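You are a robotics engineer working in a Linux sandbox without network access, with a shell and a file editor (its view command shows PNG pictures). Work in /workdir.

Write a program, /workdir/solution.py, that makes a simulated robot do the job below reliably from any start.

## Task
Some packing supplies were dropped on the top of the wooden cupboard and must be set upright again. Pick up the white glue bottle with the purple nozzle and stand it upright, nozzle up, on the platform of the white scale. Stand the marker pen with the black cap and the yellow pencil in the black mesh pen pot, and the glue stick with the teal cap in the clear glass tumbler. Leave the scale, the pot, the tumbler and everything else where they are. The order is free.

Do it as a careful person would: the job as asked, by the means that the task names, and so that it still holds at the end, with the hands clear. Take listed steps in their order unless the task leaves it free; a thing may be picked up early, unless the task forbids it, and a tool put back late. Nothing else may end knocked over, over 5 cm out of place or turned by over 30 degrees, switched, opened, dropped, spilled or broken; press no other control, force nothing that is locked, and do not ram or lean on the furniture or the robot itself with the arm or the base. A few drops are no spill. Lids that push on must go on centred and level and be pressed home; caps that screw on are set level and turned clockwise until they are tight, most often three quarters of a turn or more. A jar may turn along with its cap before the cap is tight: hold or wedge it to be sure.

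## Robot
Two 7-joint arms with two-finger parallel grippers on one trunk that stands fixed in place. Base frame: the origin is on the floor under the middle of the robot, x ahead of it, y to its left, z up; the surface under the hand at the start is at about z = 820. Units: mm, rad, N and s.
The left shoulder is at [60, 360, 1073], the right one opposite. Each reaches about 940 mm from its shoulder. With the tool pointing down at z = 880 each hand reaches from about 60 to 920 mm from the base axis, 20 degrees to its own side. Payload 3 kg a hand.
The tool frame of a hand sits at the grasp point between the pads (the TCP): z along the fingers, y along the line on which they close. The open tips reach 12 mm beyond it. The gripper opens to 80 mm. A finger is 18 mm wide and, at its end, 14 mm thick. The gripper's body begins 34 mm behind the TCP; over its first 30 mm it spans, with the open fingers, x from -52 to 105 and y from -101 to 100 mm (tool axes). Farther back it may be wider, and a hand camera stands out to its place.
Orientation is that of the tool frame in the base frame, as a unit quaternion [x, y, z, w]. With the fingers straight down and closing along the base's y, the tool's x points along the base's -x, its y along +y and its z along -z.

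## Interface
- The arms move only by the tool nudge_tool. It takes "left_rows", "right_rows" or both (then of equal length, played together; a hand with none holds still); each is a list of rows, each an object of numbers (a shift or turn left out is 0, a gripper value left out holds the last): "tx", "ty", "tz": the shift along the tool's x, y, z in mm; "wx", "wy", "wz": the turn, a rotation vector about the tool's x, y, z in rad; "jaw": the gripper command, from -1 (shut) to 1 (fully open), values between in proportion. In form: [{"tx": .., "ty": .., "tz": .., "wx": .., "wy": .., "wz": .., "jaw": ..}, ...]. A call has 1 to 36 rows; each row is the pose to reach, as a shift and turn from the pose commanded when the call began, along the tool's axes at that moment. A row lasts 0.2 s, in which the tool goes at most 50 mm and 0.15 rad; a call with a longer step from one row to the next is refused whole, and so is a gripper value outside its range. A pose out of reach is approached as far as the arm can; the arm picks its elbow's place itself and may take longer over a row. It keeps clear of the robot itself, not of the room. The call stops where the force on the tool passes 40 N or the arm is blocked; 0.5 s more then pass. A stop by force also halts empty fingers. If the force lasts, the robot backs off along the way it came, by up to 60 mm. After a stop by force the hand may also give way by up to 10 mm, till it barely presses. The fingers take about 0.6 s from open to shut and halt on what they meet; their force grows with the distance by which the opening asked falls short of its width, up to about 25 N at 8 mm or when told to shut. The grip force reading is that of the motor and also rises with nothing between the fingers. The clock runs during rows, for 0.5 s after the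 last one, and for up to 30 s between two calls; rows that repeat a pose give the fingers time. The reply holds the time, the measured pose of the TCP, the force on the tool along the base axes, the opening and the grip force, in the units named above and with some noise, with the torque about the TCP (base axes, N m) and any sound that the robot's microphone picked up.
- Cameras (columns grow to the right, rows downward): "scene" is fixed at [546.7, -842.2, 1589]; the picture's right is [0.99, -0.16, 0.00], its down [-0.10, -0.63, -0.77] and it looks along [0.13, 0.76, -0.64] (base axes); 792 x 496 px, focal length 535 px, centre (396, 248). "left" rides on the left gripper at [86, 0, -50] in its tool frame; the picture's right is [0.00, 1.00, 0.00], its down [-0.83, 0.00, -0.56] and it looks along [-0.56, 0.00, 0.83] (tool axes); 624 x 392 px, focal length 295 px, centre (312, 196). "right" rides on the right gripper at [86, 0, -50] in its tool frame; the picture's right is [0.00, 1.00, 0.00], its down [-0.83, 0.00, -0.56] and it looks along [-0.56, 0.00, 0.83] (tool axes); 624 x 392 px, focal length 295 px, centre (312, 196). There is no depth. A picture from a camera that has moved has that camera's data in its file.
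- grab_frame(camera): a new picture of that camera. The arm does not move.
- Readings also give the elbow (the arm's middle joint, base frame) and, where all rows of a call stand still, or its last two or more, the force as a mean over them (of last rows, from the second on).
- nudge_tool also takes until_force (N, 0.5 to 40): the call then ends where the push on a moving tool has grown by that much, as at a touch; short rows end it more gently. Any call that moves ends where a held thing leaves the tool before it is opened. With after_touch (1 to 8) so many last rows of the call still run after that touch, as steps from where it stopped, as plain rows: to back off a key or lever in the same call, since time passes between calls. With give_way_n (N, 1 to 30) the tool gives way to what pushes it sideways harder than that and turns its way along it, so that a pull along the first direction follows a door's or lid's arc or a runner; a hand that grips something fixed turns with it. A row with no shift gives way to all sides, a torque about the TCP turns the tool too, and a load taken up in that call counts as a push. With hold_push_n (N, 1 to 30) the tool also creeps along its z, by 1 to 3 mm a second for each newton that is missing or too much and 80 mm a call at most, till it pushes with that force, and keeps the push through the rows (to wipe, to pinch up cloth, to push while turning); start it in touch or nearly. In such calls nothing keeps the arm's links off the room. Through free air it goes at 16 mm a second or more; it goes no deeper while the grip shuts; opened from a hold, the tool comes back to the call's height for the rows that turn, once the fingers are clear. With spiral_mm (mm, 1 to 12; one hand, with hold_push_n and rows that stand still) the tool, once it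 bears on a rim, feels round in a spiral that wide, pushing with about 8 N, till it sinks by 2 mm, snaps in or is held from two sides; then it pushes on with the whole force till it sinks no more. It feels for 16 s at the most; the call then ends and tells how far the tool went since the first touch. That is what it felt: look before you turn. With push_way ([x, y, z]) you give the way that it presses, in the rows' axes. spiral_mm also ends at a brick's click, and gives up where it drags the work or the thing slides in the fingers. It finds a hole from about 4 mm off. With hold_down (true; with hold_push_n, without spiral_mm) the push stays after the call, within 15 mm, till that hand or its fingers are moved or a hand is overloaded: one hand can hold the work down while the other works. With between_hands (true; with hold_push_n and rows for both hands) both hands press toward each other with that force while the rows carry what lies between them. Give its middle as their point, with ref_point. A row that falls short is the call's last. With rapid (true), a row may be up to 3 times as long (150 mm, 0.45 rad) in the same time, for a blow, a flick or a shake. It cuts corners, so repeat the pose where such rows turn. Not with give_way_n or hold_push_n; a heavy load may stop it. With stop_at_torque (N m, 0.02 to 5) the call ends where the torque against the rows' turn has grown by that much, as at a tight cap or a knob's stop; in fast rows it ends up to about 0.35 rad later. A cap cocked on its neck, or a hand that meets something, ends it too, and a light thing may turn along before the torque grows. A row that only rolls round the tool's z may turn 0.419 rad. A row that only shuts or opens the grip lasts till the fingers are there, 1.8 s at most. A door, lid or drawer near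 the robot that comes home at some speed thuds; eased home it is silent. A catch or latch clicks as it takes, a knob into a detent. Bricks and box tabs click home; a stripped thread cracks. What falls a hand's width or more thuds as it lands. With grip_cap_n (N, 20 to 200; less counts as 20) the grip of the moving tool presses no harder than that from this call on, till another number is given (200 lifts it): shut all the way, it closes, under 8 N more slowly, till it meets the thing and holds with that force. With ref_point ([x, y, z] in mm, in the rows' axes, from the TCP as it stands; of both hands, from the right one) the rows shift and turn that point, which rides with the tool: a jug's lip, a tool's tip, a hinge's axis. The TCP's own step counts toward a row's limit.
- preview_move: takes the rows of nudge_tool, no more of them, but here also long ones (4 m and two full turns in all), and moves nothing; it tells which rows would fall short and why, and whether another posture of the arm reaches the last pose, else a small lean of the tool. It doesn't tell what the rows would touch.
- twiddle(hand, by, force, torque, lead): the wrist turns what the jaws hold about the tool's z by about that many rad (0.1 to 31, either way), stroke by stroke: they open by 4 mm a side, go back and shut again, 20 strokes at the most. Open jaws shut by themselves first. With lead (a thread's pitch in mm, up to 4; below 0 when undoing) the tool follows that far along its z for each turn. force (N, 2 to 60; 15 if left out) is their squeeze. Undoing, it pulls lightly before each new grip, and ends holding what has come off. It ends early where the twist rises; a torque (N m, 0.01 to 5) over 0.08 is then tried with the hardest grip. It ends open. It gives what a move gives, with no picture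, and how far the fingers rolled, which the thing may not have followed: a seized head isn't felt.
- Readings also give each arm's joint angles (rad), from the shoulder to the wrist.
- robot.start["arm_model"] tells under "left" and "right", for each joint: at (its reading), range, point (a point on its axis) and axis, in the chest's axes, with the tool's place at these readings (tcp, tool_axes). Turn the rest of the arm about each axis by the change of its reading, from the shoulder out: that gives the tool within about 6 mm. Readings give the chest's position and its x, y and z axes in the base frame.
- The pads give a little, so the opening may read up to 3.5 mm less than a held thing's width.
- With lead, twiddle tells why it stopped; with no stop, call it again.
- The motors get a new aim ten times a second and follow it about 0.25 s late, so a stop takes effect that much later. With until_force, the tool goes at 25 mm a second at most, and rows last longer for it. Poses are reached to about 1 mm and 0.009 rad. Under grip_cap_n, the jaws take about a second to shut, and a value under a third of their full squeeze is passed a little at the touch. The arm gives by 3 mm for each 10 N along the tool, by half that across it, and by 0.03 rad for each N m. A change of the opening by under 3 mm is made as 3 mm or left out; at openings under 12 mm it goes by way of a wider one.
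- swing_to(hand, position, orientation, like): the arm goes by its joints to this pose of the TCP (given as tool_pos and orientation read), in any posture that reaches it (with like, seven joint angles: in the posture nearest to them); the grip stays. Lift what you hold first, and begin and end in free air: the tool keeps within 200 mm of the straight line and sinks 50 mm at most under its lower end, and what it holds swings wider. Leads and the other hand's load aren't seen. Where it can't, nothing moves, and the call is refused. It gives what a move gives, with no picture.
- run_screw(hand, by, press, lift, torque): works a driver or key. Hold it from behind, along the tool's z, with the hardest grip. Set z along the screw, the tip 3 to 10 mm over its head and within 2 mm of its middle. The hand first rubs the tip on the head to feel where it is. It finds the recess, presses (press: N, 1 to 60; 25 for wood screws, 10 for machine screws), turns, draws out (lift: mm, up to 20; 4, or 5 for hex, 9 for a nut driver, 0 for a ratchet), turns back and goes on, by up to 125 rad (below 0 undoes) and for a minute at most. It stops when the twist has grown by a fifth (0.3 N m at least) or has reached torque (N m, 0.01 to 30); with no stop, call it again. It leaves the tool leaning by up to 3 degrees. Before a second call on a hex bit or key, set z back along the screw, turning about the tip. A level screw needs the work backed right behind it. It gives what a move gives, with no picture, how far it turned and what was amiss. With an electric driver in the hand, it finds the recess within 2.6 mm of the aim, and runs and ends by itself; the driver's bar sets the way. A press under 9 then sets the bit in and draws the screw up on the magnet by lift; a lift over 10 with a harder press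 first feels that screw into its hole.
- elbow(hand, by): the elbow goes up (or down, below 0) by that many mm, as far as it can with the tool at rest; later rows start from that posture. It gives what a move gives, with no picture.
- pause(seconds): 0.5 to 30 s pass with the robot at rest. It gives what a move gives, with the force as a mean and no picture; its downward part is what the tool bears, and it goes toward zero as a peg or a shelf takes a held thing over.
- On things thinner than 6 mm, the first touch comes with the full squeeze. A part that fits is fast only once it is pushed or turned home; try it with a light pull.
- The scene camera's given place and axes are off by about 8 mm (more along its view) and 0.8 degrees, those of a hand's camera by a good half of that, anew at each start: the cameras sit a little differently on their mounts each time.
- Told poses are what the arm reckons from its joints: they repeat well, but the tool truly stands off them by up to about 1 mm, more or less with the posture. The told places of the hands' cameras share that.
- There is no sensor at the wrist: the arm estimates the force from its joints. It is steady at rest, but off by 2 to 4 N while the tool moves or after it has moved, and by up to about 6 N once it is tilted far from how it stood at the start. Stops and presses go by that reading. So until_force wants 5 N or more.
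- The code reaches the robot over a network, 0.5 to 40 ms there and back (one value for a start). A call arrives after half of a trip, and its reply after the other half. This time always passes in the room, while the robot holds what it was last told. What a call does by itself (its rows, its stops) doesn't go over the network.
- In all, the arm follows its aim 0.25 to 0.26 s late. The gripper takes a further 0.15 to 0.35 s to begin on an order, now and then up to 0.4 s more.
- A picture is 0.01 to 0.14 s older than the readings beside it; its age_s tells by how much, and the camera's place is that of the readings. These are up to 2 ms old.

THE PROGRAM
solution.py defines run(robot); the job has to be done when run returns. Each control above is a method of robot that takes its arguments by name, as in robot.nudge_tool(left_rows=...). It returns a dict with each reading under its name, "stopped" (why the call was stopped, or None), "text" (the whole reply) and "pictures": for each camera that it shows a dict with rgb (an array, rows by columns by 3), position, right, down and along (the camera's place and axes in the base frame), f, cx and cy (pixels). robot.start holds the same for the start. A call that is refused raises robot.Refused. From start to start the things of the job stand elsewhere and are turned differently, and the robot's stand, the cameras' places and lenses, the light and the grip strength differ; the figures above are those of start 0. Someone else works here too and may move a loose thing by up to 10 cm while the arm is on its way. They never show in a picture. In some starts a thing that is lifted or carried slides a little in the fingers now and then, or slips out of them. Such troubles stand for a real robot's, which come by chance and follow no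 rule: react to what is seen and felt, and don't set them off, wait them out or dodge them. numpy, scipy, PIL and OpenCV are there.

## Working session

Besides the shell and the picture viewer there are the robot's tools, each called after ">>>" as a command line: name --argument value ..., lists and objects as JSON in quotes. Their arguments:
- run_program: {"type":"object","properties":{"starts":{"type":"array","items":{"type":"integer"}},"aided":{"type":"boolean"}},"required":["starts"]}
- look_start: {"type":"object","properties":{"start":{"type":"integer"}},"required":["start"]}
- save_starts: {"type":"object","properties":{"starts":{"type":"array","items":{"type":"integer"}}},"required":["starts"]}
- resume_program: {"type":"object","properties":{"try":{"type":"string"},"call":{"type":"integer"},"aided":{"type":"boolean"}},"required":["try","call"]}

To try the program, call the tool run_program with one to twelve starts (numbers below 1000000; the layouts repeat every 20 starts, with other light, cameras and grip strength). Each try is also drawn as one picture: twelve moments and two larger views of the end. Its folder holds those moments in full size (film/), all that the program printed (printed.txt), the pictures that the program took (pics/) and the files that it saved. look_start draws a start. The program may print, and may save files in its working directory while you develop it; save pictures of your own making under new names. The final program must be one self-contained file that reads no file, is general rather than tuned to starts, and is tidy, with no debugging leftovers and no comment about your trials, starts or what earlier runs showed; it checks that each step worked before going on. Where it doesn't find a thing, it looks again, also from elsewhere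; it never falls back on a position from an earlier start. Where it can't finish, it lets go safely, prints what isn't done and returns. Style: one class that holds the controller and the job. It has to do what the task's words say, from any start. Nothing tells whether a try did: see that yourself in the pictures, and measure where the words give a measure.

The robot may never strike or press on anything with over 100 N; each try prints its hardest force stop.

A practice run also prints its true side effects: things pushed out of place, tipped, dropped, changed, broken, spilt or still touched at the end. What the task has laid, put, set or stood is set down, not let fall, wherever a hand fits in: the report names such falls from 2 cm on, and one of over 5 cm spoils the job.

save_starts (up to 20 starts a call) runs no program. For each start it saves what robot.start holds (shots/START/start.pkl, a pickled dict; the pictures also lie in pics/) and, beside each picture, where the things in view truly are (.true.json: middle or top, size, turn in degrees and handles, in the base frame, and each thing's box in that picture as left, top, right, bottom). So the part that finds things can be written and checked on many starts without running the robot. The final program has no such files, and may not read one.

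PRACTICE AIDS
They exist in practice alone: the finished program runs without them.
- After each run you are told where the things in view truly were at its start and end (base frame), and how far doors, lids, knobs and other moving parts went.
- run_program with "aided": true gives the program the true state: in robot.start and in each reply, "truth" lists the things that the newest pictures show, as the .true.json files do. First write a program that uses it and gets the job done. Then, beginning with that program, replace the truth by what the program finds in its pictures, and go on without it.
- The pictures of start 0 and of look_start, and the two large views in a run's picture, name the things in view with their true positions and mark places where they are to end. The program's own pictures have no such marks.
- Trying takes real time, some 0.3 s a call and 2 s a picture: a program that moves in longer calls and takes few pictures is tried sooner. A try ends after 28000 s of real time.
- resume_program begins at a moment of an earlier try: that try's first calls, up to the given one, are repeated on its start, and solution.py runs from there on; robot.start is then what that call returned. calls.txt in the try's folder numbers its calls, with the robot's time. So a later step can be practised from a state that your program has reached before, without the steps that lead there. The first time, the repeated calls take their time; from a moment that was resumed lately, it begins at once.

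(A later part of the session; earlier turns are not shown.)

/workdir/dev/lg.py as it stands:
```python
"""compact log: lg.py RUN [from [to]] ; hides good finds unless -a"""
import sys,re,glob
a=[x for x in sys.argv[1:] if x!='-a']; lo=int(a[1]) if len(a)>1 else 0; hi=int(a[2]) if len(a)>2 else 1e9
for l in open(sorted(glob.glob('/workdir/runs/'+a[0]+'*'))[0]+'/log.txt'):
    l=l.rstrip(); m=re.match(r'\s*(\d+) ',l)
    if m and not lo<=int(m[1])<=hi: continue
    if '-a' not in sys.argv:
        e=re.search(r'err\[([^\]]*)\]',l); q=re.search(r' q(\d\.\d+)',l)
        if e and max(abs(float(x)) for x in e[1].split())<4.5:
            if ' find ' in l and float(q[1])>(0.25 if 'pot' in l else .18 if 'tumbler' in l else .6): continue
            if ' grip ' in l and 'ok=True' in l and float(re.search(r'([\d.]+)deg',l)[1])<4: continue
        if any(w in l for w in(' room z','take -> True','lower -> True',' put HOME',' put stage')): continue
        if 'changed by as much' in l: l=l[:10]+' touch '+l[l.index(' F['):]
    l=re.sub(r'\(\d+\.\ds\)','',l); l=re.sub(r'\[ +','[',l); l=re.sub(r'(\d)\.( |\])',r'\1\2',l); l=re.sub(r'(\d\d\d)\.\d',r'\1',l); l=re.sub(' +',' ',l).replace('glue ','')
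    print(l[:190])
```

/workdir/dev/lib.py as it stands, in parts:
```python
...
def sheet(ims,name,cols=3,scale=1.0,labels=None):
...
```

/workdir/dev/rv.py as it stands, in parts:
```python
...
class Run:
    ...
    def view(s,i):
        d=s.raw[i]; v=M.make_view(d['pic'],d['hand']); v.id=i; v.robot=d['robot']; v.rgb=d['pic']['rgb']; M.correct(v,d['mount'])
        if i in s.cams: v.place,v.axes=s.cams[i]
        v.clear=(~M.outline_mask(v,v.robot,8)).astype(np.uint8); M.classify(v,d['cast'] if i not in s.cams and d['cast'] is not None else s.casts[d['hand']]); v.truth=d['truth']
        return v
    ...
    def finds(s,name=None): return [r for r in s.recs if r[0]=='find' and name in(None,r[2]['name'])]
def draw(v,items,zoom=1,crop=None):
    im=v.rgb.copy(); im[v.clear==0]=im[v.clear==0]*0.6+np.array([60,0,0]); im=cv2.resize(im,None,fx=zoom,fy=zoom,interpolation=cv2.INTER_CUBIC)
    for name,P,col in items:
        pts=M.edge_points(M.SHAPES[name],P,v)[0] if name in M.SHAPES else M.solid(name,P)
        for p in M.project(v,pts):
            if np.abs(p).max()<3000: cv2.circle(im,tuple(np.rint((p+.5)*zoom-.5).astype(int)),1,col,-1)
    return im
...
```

```bash
cd /workdir && python dev/lg.py 010_start10; echo; python dev/lg.py 010_start16; echo;  python dev/lg.py 010_start1
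```

```text
 41 55s PLAN bottle c4: r s54 phi57 w28/54 g4.0 [t27 cam^ c5.2] @[721 -379 905] -> HOME r s54 phi57 w28/54 g4.0 [t57 cam^ c11.0] @[714 299 926] 
 54 107s INHAND [-45 -0.3 35.6] w29.2 g22.7 z1040
 57 114s BACK OFF RuntimeError: swing_to was refused: it found no way there; nothing moved
 57 114s route right 3 
 59 118s INHAND [-14.9 0.1 57 ] w29.2 g23.0 z967
 60 121s INHAND [-23.2 1 54.8] w29.2 g22.8 z884
 64 126s grip v[20, 21] ok=True q0.62 moved[-1.5 -8.3 -26.9] 33.5deg tilt57 err[-0.5 -3.7 0.6] tt56 w29.0 
 65 126s INHAND [-26.2 1 52.8] w29.0 g23.5 z881
 66 128s TRUE craft bottle moved [-3 -6 -40] to [602, -310, 841] tilt 90
 74 141s PLAN bottle c4: r s54 phi65 w28/54 g4.0 [t25 camv c7.0] @[602 -309 841] -> HOME r s54 phi65 w28/54 g4.0 [t65 cam^ c14.5] @[714 299 926] 
 86 163s INHAND [-16 0.6 56.5] w29.2 g22.7 z937
 88 170s grip v[26] ok=True q0.63 moved[0.6 -17.6 -39.3] 52.3deg tilt38 err[0.3 -1.8 0.5] tt37 w29.2 
 88 170s BACK OFF RuntimeError: there is no way to set the bottle down
 90 178s touch F[0.0, 1.1, -2.7] z943
 91 178s TRUE craft bottle moved [1 -28 -60] to [603, -356, 841] tilt 90
 98 188s PLAN bottle c4: r s0 phi65 w65/80 g4.2 [t27 camv c7.9] @[603 -356 841] -> HOME r s0 phi65 w65/80 g4.2 [t65 cam^ c18.7] @[714 299 926] 
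110 211s INHAND [1.2 0.4 6.3] w63.2 g22.9 z976
118 227s find scale v[32, 33] q0.69 [693 304 820] t0 err[-2.5 4.5] tt0 
121 235s touch F[1.4, 0.5, -0.4] z929
124 236s grip v[34, 35] ok=False q0.49 moved[0 0 0] 0.0deg tilt0 err[-0.1 0.7 0.7] tt0 w63.1 
124 236s find scale v[34, 35] q0.66 [694 304 820] t0 err[-2 4.5] tt0 
129 241s PLAN stick c4: l s22 phi30 w24/50 g0.0 [t30 camv c4.0] @[630 691 869] -> stage l s22 phi30 w24/50 g0.0 [t30 camv c20.4] @[606 -140 869] 
143 270s INHAND [15.7 0.8 34.8] w24.4 g23.7 z979
145 277s grip v[40] ok=True q0.86 moved[-1.8 0 -16.3] 4.0deg tilt4 err[-1.1 -0.8 -0.3] tt0 w24.4 
145 277s route left 3 
147 281s swing posture off 0.29
155 296s touch F[0.8, 0.1, -0.3] z908
158 297s grip v[43, 44] ok=True q0.79 moved[11.4 -3.7 0.3] 15.4deg tilt15 err[9.2 -2.4 0.3] tt4 w24.4 
158 297s lower -> False dz0.8
164 302s grip v[45, 46] ok=True q0.68 moved[-0.7 -0 -0.1] 0.5deg tilt1 err[8.7 -0.5 -2.7] tt19 w24.4 
167 310s touch F[1.5, 0.3, 1.3] z908
170 311s grip v[47, 48] ok=True q0.75 moved[0.3 -1.7 -0.1] 2.1deg tilt2 err[9.3 -2 -2.8] tt20 w24.4 
171 311s TRUE stick moved [65 -11 -38] to [663, -151, 833] tilt 90
175 316s PLAN stick c4: l s5 phi105 w24/50 g0.0 [t15 camv c8.1] @[662 -150 832] -> stage l s5 phi105 w24/50 g0.0 [t15 camv c37.7] @[666 160 832] 
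188 341s INHAND [7.8 -0.2 2.9] w23.8 g22.8 z967
198 364s touch F[1.5, 1.0, 2.6] z837
202 365s TRUE stick moved [-5 8 0] to [659, 166, 833] tilt 90
203 366s TRUE stick moved [0 2 0] to [659, 168, 833] tilt 90
206 370s PLAN stick c4: r s40 phi57 w24/50 g3.0 [t33 cam^ c5.3] @[659 169 832] -> HOME r s40 phi57 w24/33 g3.0 [t57 camv c19.4] @[718 -314 880] 
219 391s INHAND [29.7 0.7 26.5] w24.0 g23.0 z966
223 401s INHAND [29.3 0.7 29.8] w23.8 g22.9 z1002
227 409s grip v[63, 64] ok=True q0.74 moved[2.6 4 -2.1] 4.7deg tilt4 err[0.3 1.5 -1.6] tt1 w23.8 
230 419s touch F[0.2, -0.8, 0.8] z922
234 420s TRUE stick moved [-2 -3 0] to [715, -318, 881] tilt 1
238 425s PLAN marker c4: l s-35 phi105 w17/43 g0.2 [t15 cam^ c3.8] @[631 555 829] -> stage l s-35 phi105 w17/43 g0.2 [t15 cam^ c16.3] @[606 140 829] 
252 456s INHAND [31.4 1.8 15.7] w16.0 g22.3 z962
267 482s TRUE marker pen moved [-1 0 -1] to [604, 140, 830] tilt 1
271 488s PLAN marker c4: l s56 phi65 w17/43 g0.6 [t25 cam^ c2.9] @[606 141 829] -> HOME l s56 phi65 w17/43 g0.6 [t57 camv c9.7] @[753 -175 891] 
284 515s INHAND [47.3 -0.8 29.6] w19.4 g23.2 z965
292 528s find pen pot v[81, 82] q0.18 [747 -176 820] t0 err[-4.8 -3.8] tt0 
301 542s find pen pot v[84, 85] q0.19 [749 -177 820] t0 err[-2.8 -4 ] tt0 
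302 542s TRUE marker pen moved [1 -13 -3] to [754, -190, 890] tilt 71
306 548s find marker v[86, 87] q0.51 [803 -163 829] t90 err[49 26.3 -60.7] tt71 
310 554s PLAN pencil c4: r s38 phi77 w8/34 g0.2 [t13 camv c2.5] @[717 40.7 824] -> HOME r s38 phi77 w8/34 g0.2 [t69 cam^ c13.5] @[735 -179 909 ] 
321 577s touch F[0.2, 0.2, 0.6] z834
324 580s INHAND [-33.5 0.4 20 ] w5.6 g22.9 z958
326 587s grip v[91] ok=True q0.85 moved[-0.4 0.1 33.2] 44.1deg tilt134 err[0.4 -0.2 35.1] tt19 w5.6 
327 587s INHAND [-34.6 0.9 15.5] w5.6 g22.8 z875
331 595s grip v[92, 93] ok=True q0.79 moved[0.1 -17.5 -26.1] 35.9deg tilt54 err[0.6 3.4 -3.7] tt43 w5.6 
340 610s touch F[-1.2, -0.1, -0.5] z836
348 616s PLAN pencil c4: r s38 phi90 w8/34 g0.2 [t0 cam^ c2.5] @[627 -59.3 824] -> HOME r s38 phi90 w8/34 g0.2 [t82 cam^ c16.4] @[745 -160 909 ] 
359 636s touch F[-0.2, 0.5, -0.2] z833
362 639s INHAND [-38.1 0.6 9.2] w5.6 g23.4 z959
371 656s grip v[103, 104] ok=True q0.85 moved[-13.8 24.1 8.2] 30.3deg tilt38 err[-13.6 25.3 8.8] tt82 w5.6 
371 656s find pen pot v[103, 104] q0.03 [863 -10.5 820] t0 err[111 162] tt0 
371 656s aim left failed [703 -204 1110]
371 656s find pen pot v[103, 104] q0.03 [863 -10.5 820] t0 err[111 162] tt0 
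371 656s route left None 
371 656s route left None 
371 656s route left None 
371 656s route left None 
371 656s route left 3 
376 671s BACK OFF RuntimeError: there is no way to set the pencil down
377 677s touch F[-1.5, -2.9, 3.0] z948
378 677s TRUE pencil moved [25 -13 -13] to [771, -175, 896] tilt 124
379 680s TEXT right hand out of reach, approached as far as the arm can: row 4 (row 4: the arm would meet the other arm; short by 12.0 mm and 0.0 rad)
387 691s REVIEW
407 722s end real 1909s

 42 58s PLAN stick c4: NONE 
 54 100s aim left failed [902 546 1089]
 54 100s PLAN stick c4: NONE 
 54 100s PLAN stick c-3: NONE 
 54 100s PLAN stick c-10: l s40 phi45 w24/50 g3.0 [t45 camv c12.3] @[962 286 869] -> stage l s40 phi45 w24/50 g3.0 [t45 camv c30.2] @[646 -320 869] 
 58 117s find stick v[21] q0.74 [959 285 869] t0 err[-5.8 -3 1.4] tt0 
 62 123s find stick v[22] q0.49 [958 284 869] t0 err[-6.7 -3.2 1.4] tt0 
 68 130s take -> False w49.9 F[0.2, 1.8, -0.6]
 68 130s PLAN stick c4: NONE 
 68 130s PLAN stick c-3: NONE 
 68 130s PLAN stick c-10: NONE 
 68 130s PLAN bottle c4: r s-50 phi90 w66/80 g2.2 [t0 cam^ c11.4] @[717 -558 841] -> stage r s-50 phi90 w66/80 g2.2 [t0 cam^ c22.3] @[606 -140 841] 
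 83 154s PLAN bottle c4: r s-60 phi90 w66/80 g1.8 [t0 cam^ c7.7] @[717 -558 841] -> stage r s-60 phi90 w66/80 g1.8 [t0 cam^ c18.1] @[606 -140 841] 
 98 186s INHAND [62 -0.3 2.1] w63.8 g22.9 z974
100 193s grip v[32] ok=False q0.36 moved[0 0 0] 0.0deg tilt90 err[0.4 -2.1 2.3] tt90 w63.8 
109 208s touch F[-1.5, 2.2, -2.7] z843
117 215s PLAN bottle c4: r s-10 phi77 w66/80 g0.8 [t13 camv c2.1] @[604 -142 841] -> HOME r s-10 phi77 w66/80 g0.8 [t77 cam^ c7.1] @[714 49.5 926] 
129 235s TRUE craft bottle moved [2 0 0] to [607, -142, 842] tilt 90
130 237s INHAND [30.3 41.6 48.7] w13.3 g0.1 z842
130 240s stop[nudge_tool] hand): the held thing left the tool; the commanded pose is now the measured one F[-1.1, 3.0, -0.8] z896
130 240s BACK OFF RuntimeError: the bottle slipped out of the fingers
138 249s PLAN bottle c4: r s-10 phi77 w66/80 g0.8 [t13 camv c2.4] @[563 -149 841] -> HOME r s-10 phi77 w66/80 g0.8 [t77 cam^ c7.3] @[714 49.5 926] 
150 273s INHAND [30.1 5.4 28.4] w0.0 g13.2 z842
150 275s stop[nudge_tool] hand): the held thing left the tool; the commanded pose is now the measured one F[-0.4, 0.4, 1.5] z876
150 275s BACK OFF RuntimeError: the bottle slipped out of the fingers
158 284s PLAN bottle c4: r s-10 phi77 w66/80 g0.8 [t13 camv c2.4] @[554 -157 841] -> HOME r s-10 phi77 w66/80 g0.8 [t77 cam^ c7.3] @[714 49.5 926] 
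169 306s TRUE craft bottle moved [2 -1 0] to [557, -158, 842] tilt 90
170 307s INHAND [12.1 -0.9 -3.3] w63.2 g22.7 z977
173 314s INHAND [5.4 0.3 -0.6] w63.2 g22.2 z991
177 321s find scale v[50, 51] q0.26 [711 52 820] t0 err[15 2] tt0 
180 326s find scale v[50, 51, 52] q0.33 [696 52 820] t0 err[0 2] tt0 
187 340s touch F[-4.0, 1.0, -3.4] z920
190 341s find scale v[54, 55] q0.33 [694 54.5 820] t0 err[-2 4.5] tt0 
191 341s TRUE craft bottle moved [2 0 0] to [717, 51.0, 926] tilt 0
195 346s PLAN marker c4: l s-56 phi90 w17/43 g0.6 [t0 cam^ c2.4] @[640 347 829] -> stage l s-56 phi90 w17/43 g0.6 [t0 cam^ c15.6] @[606 -120 829] 
209 376s INHAND [-58.6 -1 6.2] w15.9 g23.1 z963
211 383s grip v[60] ok=False q0.25 moved[0 0 0] 0.0deg tilt90 err[-2.1 -1.9 1 ] tt0 w15.9 
228 406s PLAN marker c4: r s56 phi65 w17/43 g0.6 [t25 cam^ c3.2] @[605 -118 829] -> HOME r s56 phi65 w17/43 g0.6 [t57 camv c9.4] @[781 -473 891] 
242 432s INHAND [48.3 -0.7 31.3] w19.7 g22.7 z964
253 453s INHAND [126 -2.4 80.3] w0.0 g17.5 z892
253 455s stop[nudge_tool] hand): the held thing left the tool; the commanded pose is now the measured one F[-2.7, 0.8, -0.7] z1041
253 455s TEXT heard: thud
253 455s BACK OFF RuntimeError: the marker slipped out of the fingers
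261 468s find marker v[72, 73] q0.46 [772 -471 870] t10 err[-6.3 5.3 -21.5] tt90 
264 472s PLAN pencil c4: r s72 phi77 w7/33 g2.9 [t13 camv c3.8] @[717 -210 824] -> HOME r s72 phi77 w7/33 g2.9 [t69 cam^ c17.3] @[800 -480 909] 
275 495s touch F[-2.3, 3.0, 1.8] z833
278 497s INHAND [-68.1 -0.6 27.1] w6.7 g22.8 z959
280 505s grip v[77] ok=False q0.18 moved[0 0 0] 0.0deg tilt90 err[-0.5 0.7 2 ] tt0 w6.7 
292 525s grip v[80, 81] ok=False q0.25 moved[0 0 0] 0.0deg tilt8 err[0.2 -3.2 0.9] tt80 w6.7 
292 525s find pen pot v[80, 81] q0.02 [894 -338 820] t0 err[114 136] tt0 
293 525s TRUE pencil moved [-13 -11 -14] to [788, -490, 895] tilt 55
293 525s TRUE marker pen moved [-3 0 1] to [776, -477, 892] tilt 91
294 529s TEXT right hand out of reach, approached as far as the arm can: row 2 (row 2: the arm would meet the other arm; short by 11.0 mm and 0.0 rad)
294 529s BACK OFF RuntimeError: the right hand did not get there: out of reach
296 533s TEXT right hand out of reach, approached as far as the arm can: row 3 (row 3: the arm would meet the other arm; short by 13.0 mm and 0.0 rad)
296 533s REVIEW
296 533s route left 3 
328 578s find pencil v[89, 90] q0.61 [794 -495 887] t41 err[6.3 -5.5 -7.6] tt55 
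328 578s PLAN stick c4: NONE 
328 578s PLAN stick c-3: NONE 
328 578s PLAN stick c-10: l s33 phi45 w24/50 g1.0 [t45 camv c15.6] @[964 285 869] -> stage l s33 phi45 w24/50 g1.0 [t45 camv c31.9] @[626 -260 869] 
334 596s find stick v[91] q0.73 [957 284 869] t0 err[-7.1 -3.1 1.4] tt0 
338 602s find stick v[92] q0.69 [959 285 867 ] t1 err[-5.6 -2.7 -1 ] tt0 
342 607s INHAND [20.2 0.6 35.4] w23.5 g22.3 z976
344 615s grip v[93] ok=True q0.40 moved[0 0 0] 0.0deg tilt1 err[-6 -2.2 6.9] tt0 w23.5 
346 617s INHAND [23 0.5 40.7] w23.8 g23.1 z927
353 631s touch F[-2.0, -0.4, 1.7] z914
361 637s PLAN stick c4: r s33 phi0 w24/50 g1.0 [t0 cam^ c1.7] @[623 -258 869] -> HOME r s33 phi0 w24/33 g1.0 [t0 cam^ c13.2] @[626 -541 880] 
374 661s INHAND [-1 0.1 33.6] w24.9 g23.3 z1003
382 676s grip v[103, 104] ok=False q0.40 moved[0 0 0] 0.0deg tilt0 err[-0.1 -0.9 0.5] tt0 w24.9 
385 685s touch F[0.5, 1.5, 0.6] z914
393 692s REVIEW
415 724s end real 1819s

 41 55s PLAN stick c4: l s22 phi30 w24/50 g0.0 [t30 cam^ c1.9] @[668 478 869 ] -> stage l s22 phi30 w24/50 g0.0 [t30 cam^ c17.5] @[646 100 869] 
 53 102s TRUE stick moved [-2 -1 1] to [668, 479, 869] tilt 1
 54 103s INHAND [-7.8 -0.2 21 ] w24.0 g31.6 z1004
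 64 126s touch F[-1.7, -1.0, -1.9] z891
 72 133s PLAN stick c4: r s40 phi30 w24/50 g3.0 [t30 camv c3.2] @[645 99.2 869 ] -> HOME r s40 phi30 w24/33 g3.0 [t30 camv c14.5] @[853 -296 880] 
 81 148s find stick v[27] q0.93 [647 95.2 869 ] t0 err[-0.8 -4.8 1 ] tt0 
 85 153s INHAND [25.3 0.7 54 ] w23.2 g30.9 z984
 95 178s touch F[1.2, 0.8, -0.1] z940
 98 179s grip v[31, 32] ok=True q0.72 moved[1.6 1.8 0.4] 4.8deg tilt5 err[1 -1.2 -1 ] tt0 w23.2 
103 185s PLAN bottle c4: r s-10 phi90 w66/80 g0.8 [t0 cam^ c6.9] @[743 -363 841] -> HOME r s-10 phi90 w66/80 g0.8 [t90 cam^ c15.8] @[711 250 926 ] 
116 210s INHAND [14.3 0.2 33.1] w0.0 g22.7 z841
116 212s stop[nudge_tool] hand): the held thing left the tool; the commanded pose is now the measured one F[0.3, -1.8, 1.4] z874
116 212s BACK OFF RuntimeError: the bottle slipped out of the fingers
124 221s PLAN bottle c4: r s-10 phi90 w66/80 g0.8 [t0 cam^ c6.3] @[746 -362 841] -> HOME r s-10 phi90 w66/80 g0.8 [t90 cam^ c15.3] @[711 250 926 ] 
136 245s INHAND [13.8 -0.1 0.1] w62.7 g31.0 z977
147 269s touch F[5.1, -2.5, 2.5] z912
150 270s find scale v[44, 45] q0.53 [694 252 820] t0 err[-2 2.5] tt0 
155 276s PLAN marker c4: l s56 phi90 w17/43 g0.6 [t0 cam^ c2.9] @[570 415 829] -> HOME l s56 phi90 w17/43 g0.6 [t82 camv c16.5] @[688 -261 891] 
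163 299s TRUE marker pen moved [79 16 0] to [652, 432, 829] tilt 0
171 310s take -> False w43.0 F[-4.5, 0.1, -3.1]
171 310s PLAN marker c4: l s-12 phi90 w17/43 g0.0 [t0 cam^ c2.5] @[650 431 829] -> stage l s-12 phi90 w17/43 g0.0 [t0 cam^ c14.6] @[606 80 829] 
183 336s INHAND [-13 -1.6 5 ] w15.8 g30.6 z964
187 346s INHAND [-13 -0.9 8 ] w15.8 g31.0 z896
194 359s touch F[-1.6, 1.0, 2.2] z837
202 366s PLAN marker c4: l s56 phi65 w17/43 g0.6 [t25 cam^ c3.3] @[603 78.4 829] -> HOME l s56 phi65 w17/43 g0.6 [t57 camv c9.8] @[693 -270 891] 
215 390s INHAND [49 -0.3 30.5] w19.4 g30.7 z965
218 397s INHAND [48.2 -0.6 33.2] w19.2 g30.8 z1039
229 414s find pen pot v[66, 67] q0.15 [690 -270 820] t0 err[-2.5 -5.3] tt0 
230 414s TRUE marker pen moved [1 -15 -2] to [694, -283, 890] tilt 70
234 420s PLAN pencil c4: l s38 phi57 w8/34 g0.2 [t33 cam^ c3.7] @[717 -11.1 824] -> HOME l s38 phi57 w8/34 g0.2 [t49 camv c13.9] @[705 -254 908] 
246 446s touch F[-0.6, 0.6, -0.9] z835
249 448s INHAND [26.7 -0.8 32.1] w6.1 g30.4 z958
260 472s touch F[-2.8, -0.4, 2.0] z951
263 473s find pen pot v[75, 76] q0.10 [694 -265 820] t0 err[1.2 -0.3] tt0 
264 473s TRUE pencil moved [2 -25 -14] to [708, -275, 895] tilt 62
268 478s find pencil v[77, 78] q0.50 [696 -261 909] t0 err[-11.3 14 14.5] tt62 
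273 488s REVIEW
294 518s end real 1354s
```

```bash
cd /workdir/dev && python rv.py 010_start8 31,40,55,56,57,74,75,90,91
```

```text
(no output)
```

View /workdir/view/a.png

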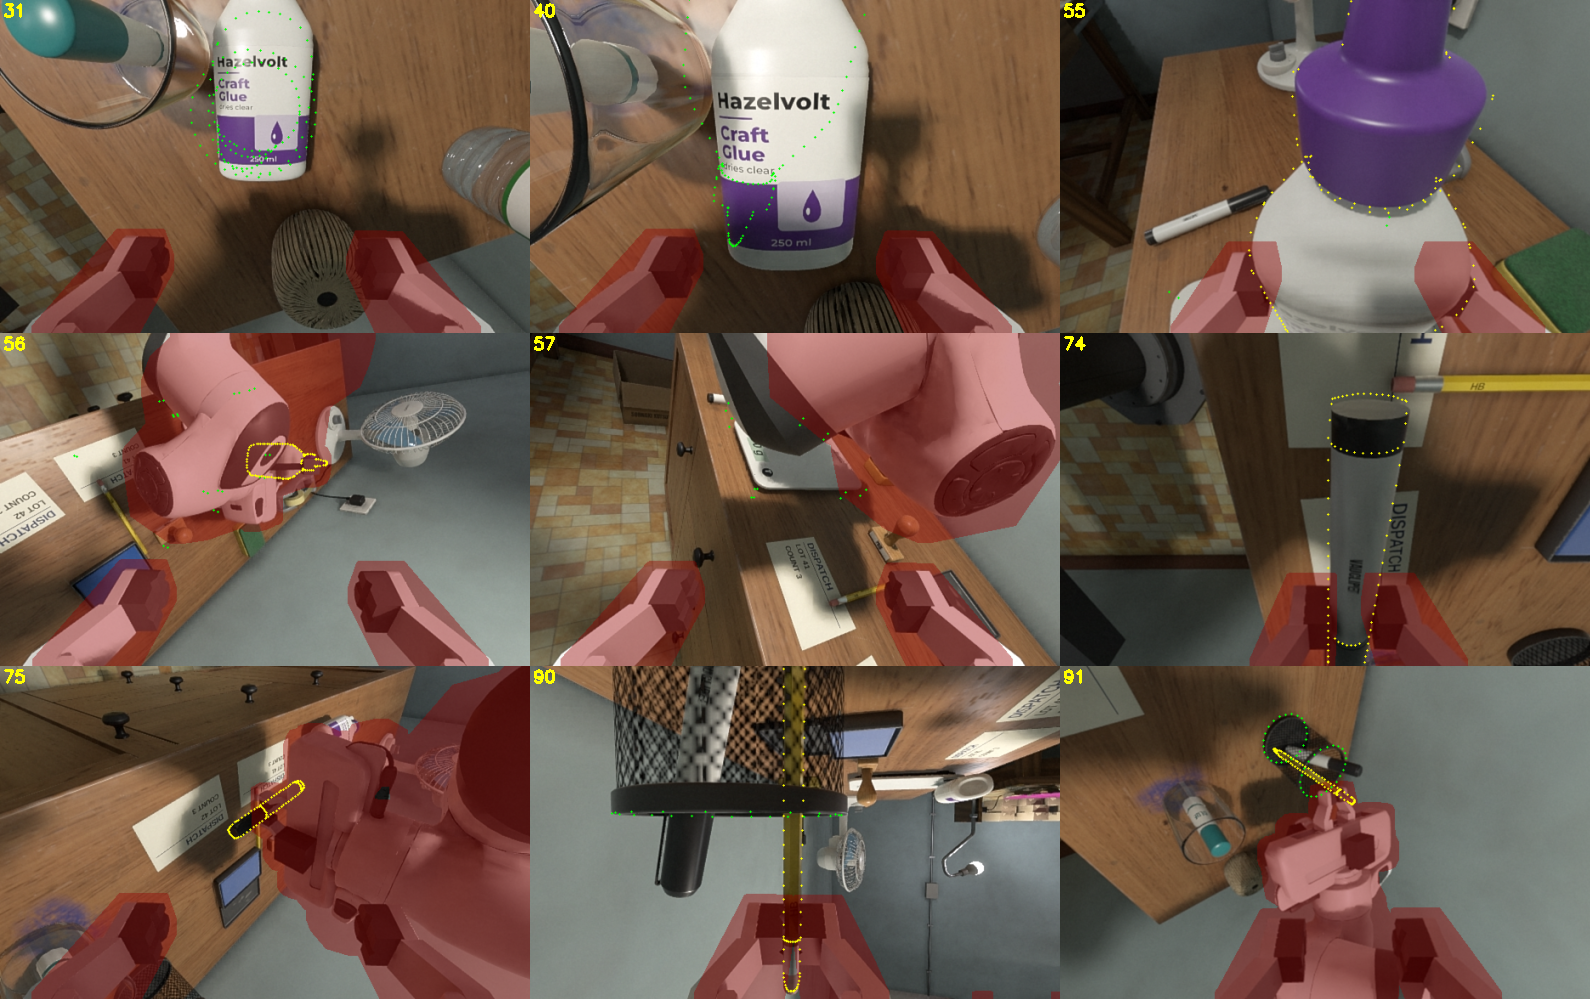

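```bash
cd /workdir/dev && ls ../runs/010_start10 | head; sed -n '54,58p;377,380p' ../runs/010_start10/calls.txt | cut -c1-400; python - <<'EOF'
from rv import *
ims=[];L=[]
for run,ids in (('010_start16',(21,22,92,93)),('010_start10',(43,44,46,103,104))):
  R=Run(run)
  for i in ids:
    v=R.view(i); it=[(r[2]['name'],r[2]['result'][0],(0,255,0)) for r in R.finds() if i in r[2]['ids'] and len(r[2]['ids'])<5 and r[2]['name'] in M.SHAPES]
    it+=[(r[2]['held'].name,r[2]['tool']@np.linalg.inv(r[2]['held'].grasp.pose),(255,255,0)) for r in R.recs if r[0]=='grip' and i in r[2]['ids']]
    ims.append(draw(v,it)); L.append(i)
sheet(ims,'a',3,1.0,L)
EOF
```

```text
calls.txt
film
film.png
log.txt
pics
printed.txt
solution.py
views.pkl
54 113.0 s nudge_tool
55 114.0 s pause
56 114.0 s grab_frame
57 117.9 s swing_to
58 121.2 s swing_to
377 678.2 s nudge_tool
378 679.5 s nudge_tool
379 682.2 s swing_to
380 684.6 s swing_to
```

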